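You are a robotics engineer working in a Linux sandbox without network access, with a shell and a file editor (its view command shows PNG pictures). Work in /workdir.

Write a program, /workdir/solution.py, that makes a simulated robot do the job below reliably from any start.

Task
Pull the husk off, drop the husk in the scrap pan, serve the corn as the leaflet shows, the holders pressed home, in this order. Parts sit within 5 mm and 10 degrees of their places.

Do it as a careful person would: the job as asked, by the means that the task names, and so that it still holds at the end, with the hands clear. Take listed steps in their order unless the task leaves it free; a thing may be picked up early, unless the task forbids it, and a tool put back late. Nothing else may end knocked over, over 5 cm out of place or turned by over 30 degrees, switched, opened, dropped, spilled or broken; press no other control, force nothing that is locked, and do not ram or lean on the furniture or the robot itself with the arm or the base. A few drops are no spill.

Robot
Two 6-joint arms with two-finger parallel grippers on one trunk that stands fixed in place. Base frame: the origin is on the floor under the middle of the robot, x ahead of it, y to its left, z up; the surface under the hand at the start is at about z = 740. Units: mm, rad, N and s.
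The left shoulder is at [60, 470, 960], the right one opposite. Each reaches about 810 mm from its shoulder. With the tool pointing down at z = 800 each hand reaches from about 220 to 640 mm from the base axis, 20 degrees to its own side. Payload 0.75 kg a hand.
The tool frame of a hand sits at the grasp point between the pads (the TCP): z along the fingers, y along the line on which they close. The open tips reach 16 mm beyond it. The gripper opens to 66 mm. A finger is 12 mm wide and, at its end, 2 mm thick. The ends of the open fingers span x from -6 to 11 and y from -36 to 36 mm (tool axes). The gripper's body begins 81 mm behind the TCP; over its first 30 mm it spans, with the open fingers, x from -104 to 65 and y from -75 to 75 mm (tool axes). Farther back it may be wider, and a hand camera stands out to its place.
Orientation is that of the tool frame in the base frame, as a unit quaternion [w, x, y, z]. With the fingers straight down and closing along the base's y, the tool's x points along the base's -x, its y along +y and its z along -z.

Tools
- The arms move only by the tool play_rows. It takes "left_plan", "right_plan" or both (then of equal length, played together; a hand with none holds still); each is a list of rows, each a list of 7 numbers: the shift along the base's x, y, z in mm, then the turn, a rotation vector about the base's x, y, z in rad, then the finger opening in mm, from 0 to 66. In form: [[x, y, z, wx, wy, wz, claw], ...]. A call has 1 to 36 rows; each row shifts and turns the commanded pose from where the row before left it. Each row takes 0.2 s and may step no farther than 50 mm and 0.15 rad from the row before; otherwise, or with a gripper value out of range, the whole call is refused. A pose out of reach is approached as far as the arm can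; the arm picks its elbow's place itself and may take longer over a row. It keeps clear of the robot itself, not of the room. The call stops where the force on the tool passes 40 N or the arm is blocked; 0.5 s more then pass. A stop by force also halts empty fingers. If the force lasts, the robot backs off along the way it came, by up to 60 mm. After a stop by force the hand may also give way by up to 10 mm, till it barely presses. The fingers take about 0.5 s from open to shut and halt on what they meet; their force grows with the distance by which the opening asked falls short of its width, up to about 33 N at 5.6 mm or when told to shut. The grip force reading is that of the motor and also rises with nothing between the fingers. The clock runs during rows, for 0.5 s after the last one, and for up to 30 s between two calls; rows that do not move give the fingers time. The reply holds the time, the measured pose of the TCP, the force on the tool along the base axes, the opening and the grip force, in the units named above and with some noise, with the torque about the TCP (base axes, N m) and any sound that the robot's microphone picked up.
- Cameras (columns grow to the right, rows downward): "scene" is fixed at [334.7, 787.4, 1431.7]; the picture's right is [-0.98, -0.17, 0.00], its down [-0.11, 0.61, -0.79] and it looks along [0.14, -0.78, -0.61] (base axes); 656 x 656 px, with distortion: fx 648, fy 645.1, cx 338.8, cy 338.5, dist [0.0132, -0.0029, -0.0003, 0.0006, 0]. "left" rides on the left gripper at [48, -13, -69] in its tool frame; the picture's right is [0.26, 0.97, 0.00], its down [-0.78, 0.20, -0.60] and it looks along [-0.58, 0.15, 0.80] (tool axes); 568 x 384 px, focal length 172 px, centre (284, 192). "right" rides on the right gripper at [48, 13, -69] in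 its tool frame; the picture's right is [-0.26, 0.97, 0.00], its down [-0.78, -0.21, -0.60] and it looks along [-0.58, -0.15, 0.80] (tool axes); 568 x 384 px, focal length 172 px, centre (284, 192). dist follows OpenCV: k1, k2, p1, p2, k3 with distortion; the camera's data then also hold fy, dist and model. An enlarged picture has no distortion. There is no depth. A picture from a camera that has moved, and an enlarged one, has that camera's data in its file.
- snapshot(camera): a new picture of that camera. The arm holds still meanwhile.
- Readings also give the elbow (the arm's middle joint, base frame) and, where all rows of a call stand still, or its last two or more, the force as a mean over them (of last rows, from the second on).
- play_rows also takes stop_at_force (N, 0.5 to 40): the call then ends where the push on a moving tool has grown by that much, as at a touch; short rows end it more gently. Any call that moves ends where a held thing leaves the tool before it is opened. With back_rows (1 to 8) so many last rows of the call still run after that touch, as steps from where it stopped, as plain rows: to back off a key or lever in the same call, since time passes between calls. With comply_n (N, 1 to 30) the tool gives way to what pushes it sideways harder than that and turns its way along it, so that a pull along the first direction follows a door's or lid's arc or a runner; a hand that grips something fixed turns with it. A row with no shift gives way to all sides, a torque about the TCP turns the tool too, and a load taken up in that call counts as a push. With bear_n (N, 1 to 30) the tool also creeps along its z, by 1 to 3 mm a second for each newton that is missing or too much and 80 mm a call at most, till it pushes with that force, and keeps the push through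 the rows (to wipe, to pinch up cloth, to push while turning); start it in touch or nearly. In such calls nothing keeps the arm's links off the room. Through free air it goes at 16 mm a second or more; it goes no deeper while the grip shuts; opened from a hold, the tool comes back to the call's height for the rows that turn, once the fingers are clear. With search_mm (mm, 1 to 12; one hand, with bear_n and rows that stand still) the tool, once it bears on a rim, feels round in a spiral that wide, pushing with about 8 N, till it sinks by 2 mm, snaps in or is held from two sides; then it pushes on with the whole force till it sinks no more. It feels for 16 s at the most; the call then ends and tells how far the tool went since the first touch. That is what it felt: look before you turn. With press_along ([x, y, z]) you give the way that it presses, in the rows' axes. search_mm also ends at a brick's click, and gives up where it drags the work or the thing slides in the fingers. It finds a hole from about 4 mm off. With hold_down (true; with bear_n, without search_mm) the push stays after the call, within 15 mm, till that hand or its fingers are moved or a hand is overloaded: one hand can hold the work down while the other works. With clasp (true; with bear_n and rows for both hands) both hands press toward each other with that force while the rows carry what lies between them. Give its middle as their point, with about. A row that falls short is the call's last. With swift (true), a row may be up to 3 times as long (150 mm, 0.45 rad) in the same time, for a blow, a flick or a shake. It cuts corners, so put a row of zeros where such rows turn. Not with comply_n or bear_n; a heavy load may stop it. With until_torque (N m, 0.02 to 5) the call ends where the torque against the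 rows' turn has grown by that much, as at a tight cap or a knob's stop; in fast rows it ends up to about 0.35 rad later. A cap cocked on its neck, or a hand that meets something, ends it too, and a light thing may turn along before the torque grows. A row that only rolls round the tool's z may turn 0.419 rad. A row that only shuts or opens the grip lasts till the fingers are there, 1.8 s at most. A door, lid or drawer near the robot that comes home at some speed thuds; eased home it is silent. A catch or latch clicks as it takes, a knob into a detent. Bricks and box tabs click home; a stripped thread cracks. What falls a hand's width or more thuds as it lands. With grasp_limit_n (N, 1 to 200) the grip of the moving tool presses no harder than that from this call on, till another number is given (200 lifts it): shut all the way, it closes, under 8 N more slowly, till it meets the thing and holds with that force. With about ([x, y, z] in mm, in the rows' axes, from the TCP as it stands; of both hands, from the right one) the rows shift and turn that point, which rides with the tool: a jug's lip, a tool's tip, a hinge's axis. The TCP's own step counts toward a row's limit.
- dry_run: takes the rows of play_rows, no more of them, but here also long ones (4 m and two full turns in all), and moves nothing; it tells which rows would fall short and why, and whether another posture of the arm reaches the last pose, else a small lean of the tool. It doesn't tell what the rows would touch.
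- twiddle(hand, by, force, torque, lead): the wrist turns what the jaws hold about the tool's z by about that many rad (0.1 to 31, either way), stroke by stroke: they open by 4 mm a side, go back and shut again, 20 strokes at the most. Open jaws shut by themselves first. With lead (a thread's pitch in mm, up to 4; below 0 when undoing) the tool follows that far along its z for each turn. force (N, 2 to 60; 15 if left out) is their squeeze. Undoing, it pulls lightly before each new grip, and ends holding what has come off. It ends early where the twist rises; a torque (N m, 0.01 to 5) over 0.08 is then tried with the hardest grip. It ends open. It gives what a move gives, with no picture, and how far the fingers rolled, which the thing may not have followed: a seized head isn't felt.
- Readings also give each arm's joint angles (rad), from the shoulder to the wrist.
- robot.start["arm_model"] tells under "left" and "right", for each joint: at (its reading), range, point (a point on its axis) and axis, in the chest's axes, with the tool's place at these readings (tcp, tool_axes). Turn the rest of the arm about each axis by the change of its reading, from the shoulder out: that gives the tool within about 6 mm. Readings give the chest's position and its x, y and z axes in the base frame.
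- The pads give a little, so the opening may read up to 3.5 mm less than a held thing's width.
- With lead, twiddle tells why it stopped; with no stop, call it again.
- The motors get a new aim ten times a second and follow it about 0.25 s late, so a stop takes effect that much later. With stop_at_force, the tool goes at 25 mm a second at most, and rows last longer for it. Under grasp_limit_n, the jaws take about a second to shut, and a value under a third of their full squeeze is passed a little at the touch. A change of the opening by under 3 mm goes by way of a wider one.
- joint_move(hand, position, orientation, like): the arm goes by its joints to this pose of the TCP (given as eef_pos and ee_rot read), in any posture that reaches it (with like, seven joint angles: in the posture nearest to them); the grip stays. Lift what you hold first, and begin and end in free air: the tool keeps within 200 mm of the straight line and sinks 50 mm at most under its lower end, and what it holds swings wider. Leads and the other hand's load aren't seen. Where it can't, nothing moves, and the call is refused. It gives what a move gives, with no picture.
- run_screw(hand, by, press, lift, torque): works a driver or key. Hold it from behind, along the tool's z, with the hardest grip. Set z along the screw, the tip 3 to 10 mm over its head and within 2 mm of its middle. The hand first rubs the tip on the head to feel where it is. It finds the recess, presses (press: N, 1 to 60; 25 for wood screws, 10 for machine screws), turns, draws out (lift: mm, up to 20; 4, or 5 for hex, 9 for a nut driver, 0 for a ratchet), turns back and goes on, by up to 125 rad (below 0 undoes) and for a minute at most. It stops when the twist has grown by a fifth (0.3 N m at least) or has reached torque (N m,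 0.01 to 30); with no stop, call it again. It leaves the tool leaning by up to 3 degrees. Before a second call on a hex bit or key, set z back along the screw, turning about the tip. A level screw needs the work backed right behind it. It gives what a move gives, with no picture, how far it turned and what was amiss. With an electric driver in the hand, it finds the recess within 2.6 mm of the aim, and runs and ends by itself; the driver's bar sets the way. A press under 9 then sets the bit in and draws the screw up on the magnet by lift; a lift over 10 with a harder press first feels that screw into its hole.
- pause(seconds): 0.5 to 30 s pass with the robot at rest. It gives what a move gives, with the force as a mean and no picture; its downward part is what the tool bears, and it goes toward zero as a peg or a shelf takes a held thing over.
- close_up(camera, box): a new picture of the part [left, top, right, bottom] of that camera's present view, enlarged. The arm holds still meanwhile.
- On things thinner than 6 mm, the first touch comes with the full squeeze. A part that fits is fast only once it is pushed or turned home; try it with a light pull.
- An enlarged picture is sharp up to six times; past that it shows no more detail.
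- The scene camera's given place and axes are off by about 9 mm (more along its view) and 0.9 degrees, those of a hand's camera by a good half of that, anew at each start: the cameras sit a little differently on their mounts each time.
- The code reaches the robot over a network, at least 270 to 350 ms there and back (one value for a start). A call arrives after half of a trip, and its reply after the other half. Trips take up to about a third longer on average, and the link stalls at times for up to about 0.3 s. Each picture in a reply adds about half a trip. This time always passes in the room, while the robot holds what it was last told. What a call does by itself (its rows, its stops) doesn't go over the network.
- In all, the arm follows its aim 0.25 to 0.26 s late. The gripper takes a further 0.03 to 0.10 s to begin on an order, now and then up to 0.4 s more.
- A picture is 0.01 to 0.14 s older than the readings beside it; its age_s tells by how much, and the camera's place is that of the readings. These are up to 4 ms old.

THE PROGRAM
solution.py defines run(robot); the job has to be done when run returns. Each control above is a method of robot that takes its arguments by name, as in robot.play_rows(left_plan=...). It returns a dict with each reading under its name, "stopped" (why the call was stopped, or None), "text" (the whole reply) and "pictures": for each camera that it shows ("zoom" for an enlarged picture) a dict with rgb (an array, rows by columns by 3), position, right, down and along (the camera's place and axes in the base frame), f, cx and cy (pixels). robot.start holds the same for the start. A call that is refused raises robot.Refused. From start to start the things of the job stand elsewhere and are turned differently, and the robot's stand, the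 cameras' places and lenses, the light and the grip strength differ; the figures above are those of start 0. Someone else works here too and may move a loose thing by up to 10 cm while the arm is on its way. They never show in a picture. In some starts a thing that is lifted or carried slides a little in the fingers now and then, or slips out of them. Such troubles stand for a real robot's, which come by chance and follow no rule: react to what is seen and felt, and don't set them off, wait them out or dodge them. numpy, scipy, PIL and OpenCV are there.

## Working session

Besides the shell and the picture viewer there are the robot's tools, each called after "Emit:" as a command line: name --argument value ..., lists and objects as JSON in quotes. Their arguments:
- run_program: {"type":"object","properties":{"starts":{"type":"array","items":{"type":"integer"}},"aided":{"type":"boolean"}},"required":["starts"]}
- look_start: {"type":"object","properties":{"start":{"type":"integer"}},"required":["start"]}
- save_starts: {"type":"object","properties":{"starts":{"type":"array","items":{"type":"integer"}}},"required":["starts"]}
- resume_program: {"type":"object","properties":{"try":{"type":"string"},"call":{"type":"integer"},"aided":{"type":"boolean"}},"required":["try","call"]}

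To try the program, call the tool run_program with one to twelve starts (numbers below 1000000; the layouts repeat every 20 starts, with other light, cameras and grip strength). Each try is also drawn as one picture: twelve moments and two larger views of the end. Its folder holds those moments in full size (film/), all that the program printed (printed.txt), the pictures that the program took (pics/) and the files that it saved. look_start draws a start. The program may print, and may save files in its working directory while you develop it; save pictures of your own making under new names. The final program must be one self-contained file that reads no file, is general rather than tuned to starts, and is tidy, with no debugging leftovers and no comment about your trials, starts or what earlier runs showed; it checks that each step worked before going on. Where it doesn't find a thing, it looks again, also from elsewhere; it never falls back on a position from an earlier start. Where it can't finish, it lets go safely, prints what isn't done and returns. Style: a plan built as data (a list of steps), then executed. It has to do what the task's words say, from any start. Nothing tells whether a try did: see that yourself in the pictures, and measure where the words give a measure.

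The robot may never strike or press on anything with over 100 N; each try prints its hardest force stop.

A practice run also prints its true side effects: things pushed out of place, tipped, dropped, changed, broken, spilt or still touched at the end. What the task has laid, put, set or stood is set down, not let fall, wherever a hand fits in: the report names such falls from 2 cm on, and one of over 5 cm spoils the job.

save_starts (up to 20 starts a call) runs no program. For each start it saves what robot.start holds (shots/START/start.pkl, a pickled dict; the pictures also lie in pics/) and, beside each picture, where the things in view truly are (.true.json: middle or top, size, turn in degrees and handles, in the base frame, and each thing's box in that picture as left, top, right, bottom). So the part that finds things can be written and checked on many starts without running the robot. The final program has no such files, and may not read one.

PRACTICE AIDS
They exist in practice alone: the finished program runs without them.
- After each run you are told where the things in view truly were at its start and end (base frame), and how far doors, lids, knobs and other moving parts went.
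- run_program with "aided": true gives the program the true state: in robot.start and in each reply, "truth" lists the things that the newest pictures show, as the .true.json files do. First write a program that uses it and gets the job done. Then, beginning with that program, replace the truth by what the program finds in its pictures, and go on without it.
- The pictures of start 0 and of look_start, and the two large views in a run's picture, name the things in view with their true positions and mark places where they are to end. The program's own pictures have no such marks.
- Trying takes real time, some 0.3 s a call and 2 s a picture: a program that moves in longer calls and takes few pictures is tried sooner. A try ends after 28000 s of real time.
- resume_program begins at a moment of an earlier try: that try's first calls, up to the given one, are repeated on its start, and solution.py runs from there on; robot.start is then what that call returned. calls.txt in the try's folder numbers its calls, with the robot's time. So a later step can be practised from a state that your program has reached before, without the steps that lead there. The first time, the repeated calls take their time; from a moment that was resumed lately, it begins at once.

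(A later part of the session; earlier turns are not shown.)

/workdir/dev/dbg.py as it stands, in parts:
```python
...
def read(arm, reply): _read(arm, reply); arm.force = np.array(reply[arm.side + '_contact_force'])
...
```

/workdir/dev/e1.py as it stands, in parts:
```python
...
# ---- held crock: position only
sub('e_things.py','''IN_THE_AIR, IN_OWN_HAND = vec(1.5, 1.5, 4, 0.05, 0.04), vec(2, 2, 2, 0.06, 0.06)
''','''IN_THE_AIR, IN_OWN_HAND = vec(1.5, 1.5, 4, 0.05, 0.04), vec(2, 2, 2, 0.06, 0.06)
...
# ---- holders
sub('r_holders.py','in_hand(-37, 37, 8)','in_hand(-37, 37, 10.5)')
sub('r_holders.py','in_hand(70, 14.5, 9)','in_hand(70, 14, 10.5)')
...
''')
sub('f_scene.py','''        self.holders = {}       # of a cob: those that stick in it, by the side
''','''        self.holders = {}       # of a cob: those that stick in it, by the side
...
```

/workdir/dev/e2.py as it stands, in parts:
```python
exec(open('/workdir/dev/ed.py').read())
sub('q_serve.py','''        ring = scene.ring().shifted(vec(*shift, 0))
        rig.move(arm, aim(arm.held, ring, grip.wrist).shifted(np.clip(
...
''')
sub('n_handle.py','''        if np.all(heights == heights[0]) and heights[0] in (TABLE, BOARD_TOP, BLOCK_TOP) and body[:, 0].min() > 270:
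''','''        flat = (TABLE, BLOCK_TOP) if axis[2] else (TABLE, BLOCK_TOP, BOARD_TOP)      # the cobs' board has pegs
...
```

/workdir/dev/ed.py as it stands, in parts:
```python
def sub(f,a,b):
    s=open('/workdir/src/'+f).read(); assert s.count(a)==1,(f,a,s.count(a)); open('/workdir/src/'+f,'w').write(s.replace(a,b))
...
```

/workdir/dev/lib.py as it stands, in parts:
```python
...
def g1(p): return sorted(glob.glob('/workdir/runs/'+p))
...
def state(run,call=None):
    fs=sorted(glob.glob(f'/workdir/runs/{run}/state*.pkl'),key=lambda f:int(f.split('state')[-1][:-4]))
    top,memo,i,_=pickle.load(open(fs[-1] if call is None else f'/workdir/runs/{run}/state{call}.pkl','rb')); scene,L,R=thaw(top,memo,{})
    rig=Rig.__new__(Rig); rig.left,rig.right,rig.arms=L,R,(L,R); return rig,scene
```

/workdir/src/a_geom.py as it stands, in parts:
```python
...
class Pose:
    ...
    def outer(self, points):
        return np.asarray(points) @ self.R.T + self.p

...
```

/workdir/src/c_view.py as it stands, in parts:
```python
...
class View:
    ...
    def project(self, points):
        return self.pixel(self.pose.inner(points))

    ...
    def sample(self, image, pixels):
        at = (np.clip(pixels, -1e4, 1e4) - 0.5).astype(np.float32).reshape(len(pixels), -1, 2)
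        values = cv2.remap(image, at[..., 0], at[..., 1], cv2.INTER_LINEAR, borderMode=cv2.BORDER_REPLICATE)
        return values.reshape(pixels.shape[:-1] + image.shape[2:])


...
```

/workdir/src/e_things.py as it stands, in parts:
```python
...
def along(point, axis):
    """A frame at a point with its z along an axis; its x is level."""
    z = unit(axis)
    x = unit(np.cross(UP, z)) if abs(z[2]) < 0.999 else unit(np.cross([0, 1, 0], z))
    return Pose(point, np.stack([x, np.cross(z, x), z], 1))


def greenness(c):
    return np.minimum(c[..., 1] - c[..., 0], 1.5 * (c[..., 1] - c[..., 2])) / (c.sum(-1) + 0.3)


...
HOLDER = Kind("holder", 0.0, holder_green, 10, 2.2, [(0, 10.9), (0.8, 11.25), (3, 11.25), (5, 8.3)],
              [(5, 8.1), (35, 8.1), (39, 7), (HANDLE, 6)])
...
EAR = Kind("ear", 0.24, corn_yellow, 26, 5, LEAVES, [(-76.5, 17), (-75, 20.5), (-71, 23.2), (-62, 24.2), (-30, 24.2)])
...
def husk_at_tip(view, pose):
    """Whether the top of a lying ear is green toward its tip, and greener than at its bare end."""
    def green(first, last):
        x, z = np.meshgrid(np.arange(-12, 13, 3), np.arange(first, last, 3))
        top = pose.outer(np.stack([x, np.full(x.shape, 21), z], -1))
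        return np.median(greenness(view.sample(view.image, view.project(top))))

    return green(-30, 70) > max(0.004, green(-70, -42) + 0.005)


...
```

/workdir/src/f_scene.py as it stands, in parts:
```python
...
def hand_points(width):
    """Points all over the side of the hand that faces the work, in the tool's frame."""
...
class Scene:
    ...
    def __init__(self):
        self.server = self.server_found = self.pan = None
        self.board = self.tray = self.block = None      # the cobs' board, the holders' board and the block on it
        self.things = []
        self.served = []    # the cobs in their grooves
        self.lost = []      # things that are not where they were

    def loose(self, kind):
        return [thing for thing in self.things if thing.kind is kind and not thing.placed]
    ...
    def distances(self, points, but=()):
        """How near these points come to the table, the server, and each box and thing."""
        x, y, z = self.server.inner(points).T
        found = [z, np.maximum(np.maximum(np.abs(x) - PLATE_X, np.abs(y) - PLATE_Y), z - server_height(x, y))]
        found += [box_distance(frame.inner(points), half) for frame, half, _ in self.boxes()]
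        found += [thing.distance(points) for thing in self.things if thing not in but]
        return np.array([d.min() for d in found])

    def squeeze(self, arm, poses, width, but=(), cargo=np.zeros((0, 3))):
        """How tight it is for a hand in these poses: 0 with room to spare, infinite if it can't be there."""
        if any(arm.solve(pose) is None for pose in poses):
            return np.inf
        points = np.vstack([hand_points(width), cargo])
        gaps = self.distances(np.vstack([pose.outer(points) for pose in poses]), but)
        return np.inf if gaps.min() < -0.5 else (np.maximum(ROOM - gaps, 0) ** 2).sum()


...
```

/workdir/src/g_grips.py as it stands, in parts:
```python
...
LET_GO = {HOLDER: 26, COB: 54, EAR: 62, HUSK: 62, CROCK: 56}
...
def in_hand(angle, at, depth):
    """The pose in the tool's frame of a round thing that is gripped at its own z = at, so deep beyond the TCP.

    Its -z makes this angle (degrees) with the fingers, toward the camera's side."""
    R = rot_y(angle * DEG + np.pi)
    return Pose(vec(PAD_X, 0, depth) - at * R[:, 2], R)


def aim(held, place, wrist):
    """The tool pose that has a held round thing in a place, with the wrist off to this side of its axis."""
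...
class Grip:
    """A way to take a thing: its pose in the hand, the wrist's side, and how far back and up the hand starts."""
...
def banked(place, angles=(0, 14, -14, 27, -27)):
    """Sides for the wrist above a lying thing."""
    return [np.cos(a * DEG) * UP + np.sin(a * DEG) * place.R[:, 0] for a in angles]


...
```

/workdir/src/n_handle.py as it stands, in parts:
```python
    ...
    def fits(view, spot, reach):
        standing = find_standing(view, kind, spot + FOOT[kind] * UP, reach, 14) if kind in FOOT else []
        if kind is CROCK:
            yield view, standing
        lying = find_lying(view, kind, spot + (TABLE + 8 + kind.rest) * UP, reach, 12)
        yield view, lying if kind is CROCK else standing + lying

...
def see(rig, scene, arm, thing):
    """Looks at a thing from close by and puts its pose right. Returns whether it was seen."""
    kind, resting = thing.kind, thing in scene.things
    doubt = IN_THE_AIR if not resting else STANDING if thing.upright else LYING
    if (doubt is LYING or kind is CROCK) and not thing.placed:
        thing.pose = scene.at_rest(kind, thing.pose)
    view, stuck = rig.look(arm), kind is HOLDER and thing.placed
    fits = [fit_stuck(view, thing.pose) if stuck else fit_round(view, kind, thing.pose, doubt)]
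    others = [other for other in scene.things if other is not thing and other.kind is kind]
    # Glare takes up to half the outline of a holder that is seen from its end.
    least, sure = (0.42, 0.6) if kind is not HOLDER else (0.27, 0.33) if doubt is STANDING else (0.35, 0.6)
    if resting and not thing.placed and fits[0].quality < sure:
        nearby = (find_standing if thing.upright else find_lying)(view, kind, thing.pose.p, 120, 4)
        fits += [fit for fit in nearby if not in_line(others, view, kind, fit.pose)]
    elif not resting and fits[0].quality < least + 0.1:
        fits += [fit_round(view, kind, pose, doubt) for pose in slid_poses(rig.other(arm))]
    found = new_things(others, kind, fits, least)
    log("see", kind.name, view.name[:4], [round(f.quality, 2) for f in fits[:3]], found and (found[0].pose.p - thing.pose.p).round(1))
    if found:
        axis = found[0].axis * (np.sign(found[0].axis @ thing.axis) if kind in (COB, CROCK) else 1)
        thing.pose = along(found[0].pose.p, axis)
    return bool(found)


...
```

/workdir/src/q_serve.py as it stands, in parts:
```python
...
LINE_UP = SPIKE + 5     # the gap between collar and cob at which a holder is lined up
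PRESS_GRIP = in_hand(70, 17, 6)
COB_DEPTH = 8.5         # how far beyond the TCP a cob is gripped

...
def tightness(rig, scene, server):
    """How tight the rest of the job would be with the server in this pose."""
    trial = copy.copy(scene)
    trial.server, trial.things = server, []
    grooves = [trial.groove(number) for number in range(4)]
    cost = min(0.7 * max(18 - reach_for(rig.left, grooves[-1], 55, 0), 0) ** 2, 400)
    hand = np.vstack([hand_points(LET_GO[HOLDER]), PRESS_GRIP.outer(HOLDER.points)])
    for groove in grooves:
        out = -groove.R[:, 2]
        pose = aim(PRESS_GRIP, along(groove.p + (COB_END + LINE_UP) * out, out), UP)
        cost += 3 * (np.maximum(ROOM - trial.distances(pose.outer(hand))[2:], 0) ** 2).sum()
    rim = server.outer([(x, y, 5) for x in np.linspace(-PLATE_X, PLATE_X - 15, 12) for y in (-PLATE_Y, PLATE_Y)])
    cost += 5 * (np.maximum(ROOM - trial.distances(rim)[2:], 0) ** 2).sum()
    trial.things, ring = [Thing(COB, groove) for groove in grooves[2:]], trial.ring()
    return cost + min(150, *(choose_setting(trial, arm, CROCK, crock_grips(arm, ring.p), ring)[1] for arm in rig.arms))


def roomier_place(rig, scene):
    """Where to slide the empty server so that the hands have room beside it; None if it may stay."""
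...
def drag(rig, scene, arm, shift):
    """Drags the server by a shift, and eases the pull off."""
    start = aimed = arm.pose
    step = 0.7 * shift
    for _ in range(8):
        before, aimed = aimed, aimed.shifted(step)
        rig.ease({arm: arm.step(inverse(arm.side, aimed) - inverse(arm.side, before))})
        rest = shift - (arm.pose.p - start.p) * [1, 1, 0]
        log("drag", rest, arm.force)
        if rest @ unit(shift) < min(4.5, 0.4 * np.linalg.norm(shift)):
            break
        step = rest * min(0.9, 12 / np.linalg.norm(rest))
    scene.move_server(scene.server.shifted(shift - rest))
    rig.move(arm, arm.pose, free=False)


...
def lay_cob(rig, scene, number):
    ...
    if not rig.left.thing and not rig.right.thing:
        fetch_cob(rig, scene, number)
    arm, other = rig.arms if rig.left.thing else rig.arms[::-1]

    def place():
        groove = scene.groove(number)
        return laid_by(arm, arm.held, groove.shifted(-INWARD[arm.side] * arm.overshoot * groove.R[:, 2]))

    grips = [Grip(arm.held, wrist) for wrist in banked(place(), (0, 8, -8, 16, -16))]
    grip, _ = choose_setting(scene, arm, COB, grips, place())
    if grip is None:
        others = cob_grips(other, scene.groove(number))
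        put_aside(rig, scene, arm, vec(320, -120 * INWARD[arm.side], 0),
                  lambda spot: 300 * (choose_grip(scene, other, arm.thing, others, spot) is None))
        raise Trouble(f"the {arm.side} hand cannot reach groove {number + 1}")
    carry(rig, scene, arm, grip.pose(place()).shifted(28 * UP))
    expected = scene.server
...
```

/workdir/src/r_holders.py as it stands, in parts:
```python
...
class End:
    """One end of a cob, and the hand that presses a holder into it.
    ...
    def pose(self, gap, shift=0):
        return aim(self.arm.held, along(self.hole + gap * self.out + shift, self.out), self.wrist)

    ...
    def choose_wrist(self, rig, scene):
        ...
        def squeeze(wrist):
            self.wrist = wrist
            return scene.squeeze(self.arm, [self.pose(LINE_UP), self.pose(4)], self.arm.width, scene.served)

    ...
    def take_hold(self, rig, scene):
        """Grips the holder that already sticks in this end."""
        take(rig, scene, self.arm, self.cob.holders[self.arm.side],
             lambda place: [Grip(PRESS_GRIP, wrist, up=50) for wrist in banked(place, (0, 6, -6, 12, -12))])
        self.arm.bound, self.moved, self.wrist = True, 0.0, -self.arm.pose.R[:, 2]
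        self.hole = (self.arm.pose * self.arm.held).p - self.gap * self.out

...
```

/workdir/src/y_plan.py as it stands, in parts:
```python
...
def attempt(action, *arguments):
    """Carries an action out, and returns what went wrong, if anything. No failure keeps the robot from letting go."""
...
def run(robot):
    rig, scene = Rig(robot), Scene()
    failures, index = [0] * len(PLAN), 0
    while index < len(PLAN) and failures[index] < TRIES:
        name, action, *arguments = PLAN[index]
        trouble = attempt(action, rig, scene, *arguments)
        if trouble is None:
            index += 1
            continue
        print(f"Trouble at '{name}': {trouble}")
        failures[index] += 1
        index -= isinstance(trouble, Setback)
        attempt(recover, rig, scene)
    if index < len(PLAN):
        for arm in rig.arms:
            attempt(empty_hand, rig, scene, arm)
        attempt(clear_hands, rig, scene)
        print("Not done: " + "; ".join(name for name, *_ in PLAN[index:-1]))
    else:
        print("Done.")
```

```bash
cd /workdir && python3 - <<'E'
exec(open('/workdir/dev/ed.py').read())
sub('e_things.py','''    """Whether the top of a lying ear is green toward its tip, and greener than at its bare end."""''',
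'''    """Whether the top of a lying ear is green toward its tip, and greener than at its bare end.

    Glare bleaches much of it, so the greener part counts."""''')
sub('e_things.py','''        return np.median(greenness(view.sample(view.image, view.project(top))))''','''        return np.percentile(greenness(view.sample(view.image, view.project(top))), 75)''')
sub('n_handle.py','''    elif not resting and fits[0].quality < least + 0.1:
''','''    elif kind is EAR:
        least = 0.3     # the other hand holds it down where it was seen
    elif not resting and fits[0].quality < least + 0.1:
''')
sub('q_serve.py','''banked(place(), (0, 8, -8, 16, -16))]''','''banked(place(), (0, 4, -4, 8, -8, 14, -14))]''')
sub('f_scene.py','''        self.lost = []      # things that are not where they were
''','''        self.lost = []      # things that are not where they were
        self.graze = 0.5    # how far the outline of a hand may cut that of something else
''')
sub('f_scene.py','''gaps.min() < -0.5 else''','''gaps.min() < -self.graze else''')
sub('y_plan.py','''        trouble = attempt(action, rig, scene, *arguments)
''','''        scene.graze = min(0.5 + 0.5 * failures[index], 2.5)
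        trouble = attempt(action, rig, scene, *arguments)
''')
E
cat dev/r1.py; grep -n "def run" -A48 dev/dbg.py | head -90; grep -a -A62 "===== press the holders of cob 4" runs/049_start163/log.txt | grep -av " down \|File\|raise\|\^\^\|Traceback\|^ *[a-z_.]*(" | cut -c1-170 | sed -n 12,75p
```

```text
def run(robot):
    rig, scene, index = open_job(robot)
    failures = [0] * len(PLAN)
    while index < len(PLAN) and failures[index] < DEV_TRIES:
        name, action, *arguments = PLAN[index]
        mark(rig, scene, index); log('=====', name)
        try: trouble = attempt(action, rig, scene, *arguments)
        except Exception as e:
            log(traceback.format_exc()); say('CRASH', name, repr(e)[:150]); return
        if trouble is None:
            index += 1; continue
        say('TROUBLE', name[:24], trouble if isinstance(trouble, Trouble) else 'CRASH ' + repr(trouble)[:150]); failures[index] += 1
        index -= isinstance(trouble, Setback)
        attempt(recover, rig, scene)
    say('done' if index == len(PLAN) else 'GAVE UP')
DEV_TRIES = 8
[765s #419] held holder v095 0.81 [-0.2  0.1  0.4] 71.0
[765s #419] hole left v095 [ 0.8 -0.4  0. ]
[765s #420] held holder v096 0.78 [ 0.   0.2 -0.1] 67.0
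[765s #420] hole right v096 [-0.5  0.6  0. ]
[768s #421] push None 25.2:25.7[-0.6  0. ]F2.9 25.2:25.1[0.6 0.1]F-3.9
[769s #422] push None 23.7:22.5[-0.5  1. ]F2.4 23.7:23.3[0.7 0.5]F-3.6
[771s #423] push None 22.6:22.2[-0.4  0.9]F4.0 22.6:22.8[0.2 0.3]F-2.7
[772s #424] push None 21.8:21.1[0.3 1. ]F4.4 21.8:22.0[-0.4  0.5]F-3.1
[774s #427] push 0 20.0:19.2[-0.   0.9]F2.7 20.0:20.3[0.3 0.5]F-3.7
[776s #428] push 1 18.0:17.2[-0.3  1.5]F5.4 18.0:18.4[-0.  -0.2]F-3.7
[778s #429] push 2 15.0:14.7[-0.7  1.4]F5.9 15.0:14.7[-1.7 -0.4]F-5.9
[778s #430] likeness 0.77 0.0
[778s #431] likeness 0.74 0.0
[778s #431] depth [('left', (5.9)), ('right', (5.0))]
[781s #432] push 2 11.0:12.9[0.1 1.5]F5.4 11.0:13.4[ 0.4 -1.1]F-5.7
[782s #433] push 5 7.9:7.5[-0.8  1.3]F7.2 8.1:7.5[-1.9  1. ]F-5.5
[784s #434] push 5 4.6:6.3[0.4 1.8]F9.9 5.4:6.8[-1.2 -0.2]F-10.1
[785s #435] push 6 1.4:5.5[1.6 2.5]F10.2 2.6:6.1[0.5 0.5]F-10.8
[786s #436] TEXT heard: snap
[786s #436] push 11 -0.7:2.0[2.1 2.5]F12.0 0.7:2.8[1.6 2.9]F-13.6
[788s #437] TEXT heard: snap
[788s #437] push 14 -0.8:-1.0[-0.4  1. ]F16.1 0.8:0.9[-0.8  2.1]F-9.8
[790s #438] push 7 -0.6:-0.4[0.  2.2]F3.7 0.6:0.6[-0.4  1.3]F-11.1
[791s #439] push 0 -0.7:0.3[0.3 2. ]F-2.2 0.7:0.4[-1.   0.3]F-1.6
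[792s #440] push 0 -0.9:-2.6[-1.2  1.4]F3.0 0.9:3.4[-2.1 -0.7]F3.7
[803s #447] server v101 0.75 92 [ 0.4 -0.6  0.6 -0.  -0.1 -0.1]
[803s #448] see cob v102 [(0.84)] [-2.4 -3.4  0.1]
[803s #448] cob off [1.7 1.9] -3.755700142265077
[803s #449] collar v103 0.5 [-1.2  0.2 75.4]
[803s #450] collar v104 0.9 [ -0.1   0.3 -75.9]
[803s #450] collars [ 71.6 -79.6]
<run_path>.Trouble: the holders are not home, or the cob is not in the middle

[803s #450] TROUBLE press the holders of cob the holders are not home, or the cob is not in the middle
[807s #451] ===== press the holders of cob 4 home
[809s #453] see holder v105 [(0.87)] [-0.8 -0.1  0.1]
[818s #459] shut left holder 14.8 [ 0.1  1.2 -1.9]
[822s #461] see holder v106 [(0.9)] [0.9 3.3 0.1]
[834s #469] shut right holder 14.5 [ 0.7  0.5 -3.3]
[835s #470] push 2 0.3:0.5[1.6 2.1]F1.0 0.0:-2.7[3.  2.8]F-0.6
[837s #471] push 2 1.5:2.0[1.2 0.6]F2.9 -1.2:-3.9[1.8 2.1]F-6.0
[838s #472] push 2 2.0:3.2[-0.5  0.9]F1.1 -1.7:-5.5[0.5 1.9]F-2.4
[840s #473] push 2 1.8:3.3[2.6 1.6]F4.7 -1.4:-5.6[0.7 0.8]F-3.9
[841s #474] push 2 1.2:3.1[2.2 1.7]F5.7 -1.2:-5.5[0.7 0.7]F-0.2
[843s #475] push 5 0.9:2.9[2.  1.9]F8.1 -0.9:-5.3[0.7 0.5]F-3.9
[844s #476] push 8 0.7:2.7[1.8 1.8]F9.5 -0.7:-5.3[0.5 0.5]F-6.1
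[846s #477] push 11 0.6:2.4[2.  1.9]F11.0 -0.6:-5.3[0.4 0.5]F-8.9
[847s #478] push 14 0.6:1.9[1.7 1.1]F12.5 -0.6:-5.4[0.5 0.7]F-11.8
[848s #479] push 17 0.6:1.9[1. 1.]F16.5 -0.6:-5.5[0.6 0.9]F-13.7
[850s #480] push 20 0.7:1.8[0.2 0.9]F18.9 -0.7:-5.7[0.7 1. ]F-16.6
[851s #481] STOPPED play_rows stopped in row 3 (left hand): the arm was blocked; the commanded pose is now the measured one
    behind = press(gap)
    try: _play(rig, commands, hold)
<run_path>.Trouble: a move was cut short: stopped in row 3 (left hand): the arm was blocked; the commanded pose is now the measured one

[851s #481] TROUBLE press the holders of cob a move was cut short: stopped in row 3 (left hand): the arm was blocked; the commanded pose is now the measured one
[862s #488] ===== press the holders of cob 4 home
[871s #495] server v107 0.74 90 [-0.   0.   0.3 -0.  -0.1  0. ]
[871s #496] see cob v108 [(0.86)] [-0.2  2.3  0. ]
[871s #496] cob off [0.8 3.9] -1.49120963321905
[871s #497] collar v109 0.69 [-0.9  0.2 75.4]
[871s #498] collar v110 0.9 [ -0.2   0.4 -74.9]
[871s #498] collars [ 73.9 -76.3]
[871s #498] ===== find the butter crock standing
```

```bash
cd /workdir && sed -i 's/^        try: trouble = attempt/        scene.graze = min(0.5 + 0.5 * failures[index], 2.5)\n&/' dev/r1.py && grep -a -A70 "===== press the holders of cob 4" runs/049_start171/log.txt | grep -av " down \|File\|raise\|\^\^\|Traceback\|^ *[a-z_.]*(\| push " | cut -c1-170 | sed -n 1,36p; grep -a " slide " runs/049_start171/log.txt; for f in runs/049*/log.txt; do echo $(dirname $f | cut -d_ -f2) $(grep -a "held holder" $f | awk '{print int($NF)}' | sort -n | sed -n '1p;$p') / $(grep -a "held holder" $f | awk '{print $6}' | sort -n | head -2); done
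```

```text
[673s #359] ===== press the holders of cob 4 home
[677s #361] see holder v084 [(0.42)] [-1.  -1.5 -0. ]
[684s #365] shut right holder 15.1 [ 0.1  0.1 -0.3]
[700s #370] see holder v085 [(0.56)] [-0.4  0.3 -1.3]
[706s #373] shut left holder 15.1 [1.6 0.3 0.8]
[712s #377] see holder v086 [(0.37)] [-0.3 -3.3 -0. ]
[722s #380] shut right holder 14.8 [ 1.1  1.  -0.5]
[732s #383] held holder v087 0.83 [ 1.2 -0.7 -3. ] 70.0
[732s #383] wrist [ 0.  0. 57.] [17.5 -0.7 13. ]
[740s #386] held holder v088 0.76 [-0.4  1.3 -0.5] 67.0
[740s #386] aside [ 374.  -200.   788.1] [ 0. -1.  0.]
<run_path>.Trouble: the right hand has no room beside the cob

[762s #399] TROUBLE press the holders of cob the right hand has no room beside the cob
[767s #402] ===== press the holders of cob 4 home
[772s #405] server v089 0.58 79 [ 0.4 -0.8  0.3 -0.  -0.  -0. ]
[772s #406] see cob v090 [(0.71)] [-0.  -0.5  0. ]
[772s #406] cob off [1.3 1.6] -2.070574850550493
[772s #406] collars []
[779s #409] see holder v091 [(0.65)] [-7.4 -0.4  0. ]
[784s #412] shut right holder 14.8 [-0.2  1.1  0.1]
[788s #414] held holder v092 0.83 [-0.1  0.  -0.2] 70.0
[788s #414] wrist [ 0.  0. 57.] [17.4 -0.7 12.8]
[794s #417] held holder v093 0.78 [ 1.4  1.4 -1.9] 83.0
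[794s #417] wrist [ 0.  0. 57.] [19.6  1.4 11.1]
[796s #419] held holder v094 0.82 [-0.2  0.2  0.3] 70.0
[796s #419] hole left v094 [-1.3  1.3  0. ]
[796s #420] held holder v095 0.77 [-0.   0.1 -0. ] 83.0
[796s #420] hole right v095 [-0.2  2.7  0. ]
[810s #430] likeness 0.85 0.3
[810s #431] likeness 0.73 -0.3
[810s #431] depth [('left', (6.0)), ('right', (5.2))]
[819s #436] TEXT heard: snap, snap
[835s #446] server v100 0.53 77 [-0.2  0.1  0.6 -0.  -0.   0.1]
[835s #447] see cob v101 [(0.79)] [-3.1 -0.2  0.1]
[835s #447] cob off [2.6 3.7] -0.22838101361595875
[159s #69] slide [0. 0. 0.] [-12.  36.   0.] 6689 6
[183s #82] slide [-15.5  31.9   0. ] [-12.  36.   0.] 118 6
start160 68 71 / 0.7 0.72
start161 66 69 / 0.7 0.71
start162 66 70 / 0.74 0.74
start163 67 71 / 0.73 0.73
start164 64 71 / 0.67 0.67
start165 68 70 / 0.75 0.76
start166 68 71 / 0.72 0.74
start167 67 71 / 0.67 0.68
start168 68 72 / 0.67 0.69
start169 68 72 / 0.75 0.76
start171 64 83 / 0.76 0.76
start178 62 71 / 0.71 0.72
```

```bash
cd /workdir && for f in runs/0{38,48,49}*/log.txt; do echo $(dirname $f | cut -d_ -f2) $(grep -a " slide " $f | tail -1 | sed 's/.*slide//') "drags" $(grep -a " drag " $f | sed 's/.*drag//; s/\].*/]/' | tr -d '\n'); done | sed 's/ 0\. *\]/]/g' | cut -c1-170; cd dev; cat > t84.py <<'E'
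exec(open('lib.py').read())
rig,scene=state('049_start171',359)
cob=scene.served[3]; end=End(rig.right,cob)
for held in (in_hand(70,17,6),in_hand(70,21,7),in_hand(67,21,7),in_hand(65,21,7),in_hand(67,17,7)):
    rig.right.held=held
    for w in banked(along(end.hole,end.out),(0,12,-12)):
        end.wrist=w
        print([scene.distances(end.pose(g).outer(hand_points(15)),scene.served)[:5].round(1).tolist() for g in (25,4)],end=' | ')
    print()
E
python3 t84.py
```

```text
start130 [-2.8 7.9] [-0. 12.] 33 0 drags [1.4 9.8] [3.9 3.7]
start131 [ 2.7 43.7] [-0. 40.] 58 10 drags [ 7.2 22.3] [ 7.6 17.5] [6.5 8.5] [3.7 4.3] [6.3 4.3] [6. 4.6] [5.7 4.7] [4.2 5.5] [3.9 5.6] [1.8 4.8] [-2.7 -0.2]
start132 [-3. 7.6] [-0. 12.] 26 0 drags [ 0.9 10.4] [3.6 4.2]
start133 [-9. 2.2] [-12. 0.] 0 1 drags [-10.8 2.2] [-2.4 -1.1]
start134 [-12.3 17.9] [-12. 20.] 3 0 drags [-3.9 8.9] [0.3 1.9]
start135 [-0.7 -4.] [0. 0.] 0 0 drags
start136 [0. 0.] [0. 0.] 0 0 drags
start137 [-4.3 34.9] [ 0. 40.] 113 0 drags [ 2.6 23.4] [ 4.1 14.2] [4. 4.5]
start138 [-5. 39.] [ 0. 40.] 30 0 drags [ 6.1 23.4] [ 6.8 15.] [4.5 8.3] [1.7 0.7]
start139 [-15. 28.9] [-12. 32.] 3 1 drags [-1.8 18.] [1.1 6.8] [1.7 1.8]
start158 [-4.1 37.5] [ 0. 40.] 14 0 drags [ 6.6 24.6] [ 7.1 16.4] [4.9 9.1] [1.8 2.1]
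start160 [-15. 32.2] [-12. 36.] 24 0 drags [-3.4 15.7] [-0.2 6.4] [0.9 2.2]
start161 [-8.5 3.9] [-12. -0.] 7 0 drags [-14. 2.8] [-5.1 -0.3] [-1.5 -1.5]
start162 [0. 0.] [0. 0.] 0 0 drags
start163 [-9.9 12.4] [-12. 12.] 8 3 drags [-6.3 8.2] [-1.2 0.2]
start164 [-4.2 19.] [-0. 24.] 64 0 drags [ 1.7 13.6] [3.3 4.9]
start165 [-2.2 8.3] [ 0. 12.] 9 0 drags [ 0.8 10.4] [2.6 3.3]
start166 [0. 0.] [0. 0.] 0 1 drags
start167 [0. 0.] [0. 0.] 0 0 drags
start168 [-10.6 13.3] [-12. 16.] 0 0 drags [-5.3 9.5] [-0.4 2.1]
start169 [-21.7 24.2] [-24. 28.] 11 1 drags [-7. 12.5] [-1.9 3.]
start171 [-15.5 31.9] [-12. 36.] 118 6 drags [-1.8 17.3] [1.2 6.] [1.8 2.7]
start178 [-14.9 33.1] [-12. 36.] 35 0 drags [-1.3 17.5] [1.7 6.8] [1.5 1.7]
[[19.4, 22.9, 3.8, 61.9, 62.0], [19.4, 9.9, 19.5, 66.8, 67.5]] | [[17.6, 21.1, 0.7, 71.7, 67.0], [17.6, 8.1, 14.3, 76.4, 74.2]] | [[17.6, 21.1, 0.9, 49.6, 55.0], [17.6, 8.1, 15.5, 50.4, 58.2]] | 
[[20.3, 23.8, 1.5, 62.1, 62.0], [20.3, 20.3, 16.9, 65.7, 66.6]] | [[18.5, 23.0, -1.4, 71.7, 66.5], [18.5, 18.5, 11.4, 75.6, 73.1]] | [[18.5, 22.9, -1.4, 50.5, 55.4], [18.5, 18.5, 12.7, 50.7, 57.8]] | 
[[20.2, 24.2, 0.1, 61.1, 61.2], [20.2, 20.2, 14.3, 64.2, 65.2]] | [[18.5, 22.6, -3.0, 70.6, 66.0], [18.5, 18.5, 8.7, 73.8, 71.9]] | [[18.5, 22.6, -3.0, 47.6, 54.5], [18.5, 18.5, 10.2, 47.6, 56.1]] | 
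[[20.2, 24.5, -0.9, 60.4, 60.6], [20.2, 20.2, 12.7, 63.2, 64.1]] | [[18.4, 22.7, -4.1, 69.8, 65.5], [18.4, 18.4, 6.8, 72.6, 71.1]] | [[18.4, 22.7, -3.7, 45.5, 53.8], [18.4, 18.4, 8.5, 45.5, 54.9]] | 
[[20.2, 23.3, 2.3, 61.2, 61.7], [20.2, 11.2, 17.3, 65.5, 66.4]] | [[18.5, 22.4, -0.9, 70.9, 66.8], [18.5, 9.4, 11.9, 75.0, 73.5]] | [[18.5, 22.4, -0.7, 47.6, 54.6], [18.5, 9.4, 13.1, 47.8, 56.9]] | 
```

```bash
cd /workdir && python3 - <<'E'
exec(open('/workdir/dev/ed.py').read())
sub('q_serve.py','''    hand = np.vstack([hand_points(LET_GO[HOLDER]), PRESS_GRIP.outer(HOLDER.points)])
''','''    held = in_hand(67, 21, 7)       # a holder as the right hand draws it from the block
    hand = np.vstack([hand_points(LET_GO[HOLDER]), held.outer(HOLDER.points)])
''')
sub('q_serve.py','''pose = aim(PRESS_GRIP, along(''','''pose = aim(held, along(''')
sub('q_serve.py','''PRESS_GRIP = in_hand(70, 17, 6)
''','')
sub('r_holders.py','''[Grip(PRESS_GRIP, wrist, up=50) for wrist in banked(place, (0, 6, -6, 12, -12))])''','''[Grip(in_hand(70, 17, 6), wrist, up=50) for wrist in banked(place, (0, 6, -6, 12, -12))])''')
sub('q_serve.py','''min(4.5, 0.4 * np.linalg.norm(shift))''','''min(3, 0.4 * np.linalg.norm(shift))''')
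sub('f_scene.py','''cargo=np.zeros((0, 3))):''','''cargo=np.zeros((0, 3)), graze=0.0):''')
sub('f_scene.py','''gaps.min() < -self.graze else''','''gaps.min() < -max(graze, self.graze) else''')
sub('r_holders.py','''self.arm.width, scene.served)''','''self.arm.width, scene.served, graze=2.5)''')
E
grep -n PRESS_GRIP src/*.py; python3 dev/final.py; dev/mk.sh dev/r1.py; cd dev; cat > t85.py <<'E'
exec(open('lib.py').read())
for run in g1('049_start*')+g1('038_start*'):
    ss=sorted(int(s.split('state')[-1][:-4]) for s in glob.glob(run+'/state*.pkl'))
    rig,scene=state(os.path.basename(run),ss[5]); scene.graze=0.5
    print(run[-3:],scene.server_found.p[:2].round(),end=' '); roomier_place(rig,scene)
E
timeout 500 python3 t85.py
```

```text
2689 lines; long: []
unused defs ['run']
unused globals []
unread attrs set()
undefined []
unused in side_grips {'place'}
unused in clear_hands {'scene'}
[]
2826 solution.py
160 [458. -30.] slide [0. 0. 0.] [-12.  36.   0.] 4484 0
161 [451.   8.] slide [0. 0. 0.] [-12.  16.   0.] 324 0
162 [433.  13.] slide [0. 0. 0.] [-0.  4.  0.] 23 0
163 [449.  17.] slide [0. 0. 0.] [-12.  12.   0.] 314 3
164 [439. -19.] slide [0. 0. 0.] [-0. 24.  0.] 2567 0
165 [440.  14.] slide [0. 0. 0.] [ 0. 16.  0.] 529 0
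166 [436.   9.] slide [0. 0. 0.] [0. 0. 0.] 0 1
167 [452.  11.] slide [0. 0. 0.] [-0.  4.  0.] 42 0
168 [442.   7.] slide [0. 0. 0.] [-12.  16.   0.] 368 0
169 [464.  -7.] slide [0. 0. 0.] [-24.  28.   0.] 1501 1
171 [447. -37.] slide [0. 0. 0.] [ 0. 40.  0.] 6649 49
178 [453. -10.] slide [0. 0. 0.] [ 0. 40.  0.] 5197 17
130 [439.   7.] slide [0. 0. 0.] [ 0. 20.  0.] 790 1
131 [448. -38.] slide [0. 0. 0.] [-0. 40.  0.] 6732 63
132 [453.  15.] slide [0. 0. 0.] [-0. 20.  0.] 691 0
133 [447. -20.] slide [0. 0. 0.] [-0. 40.  0.] 5788 27
134 [440. -17.] slide [0. 0. 0.] [ 0. 28.  0.] 1312 0
135 [468. -32.] slide [0. 0. 0.] [-12.  36.   0.] 5688 541
136 [448.  16.] slide [0. 0. 0.] [0. 0. 0.] 0 0
137 [446. -29.] slide [0. 0. 0.] [ 0. 40.  0.] 5574 107
138 [453.  -9.] slide [0. 0. 0.] [ 0. 40.  0.] 6178 84
139 [442. -21.] slide [0. 0. 0.] [-12.  32.   0.] 1481 1
```

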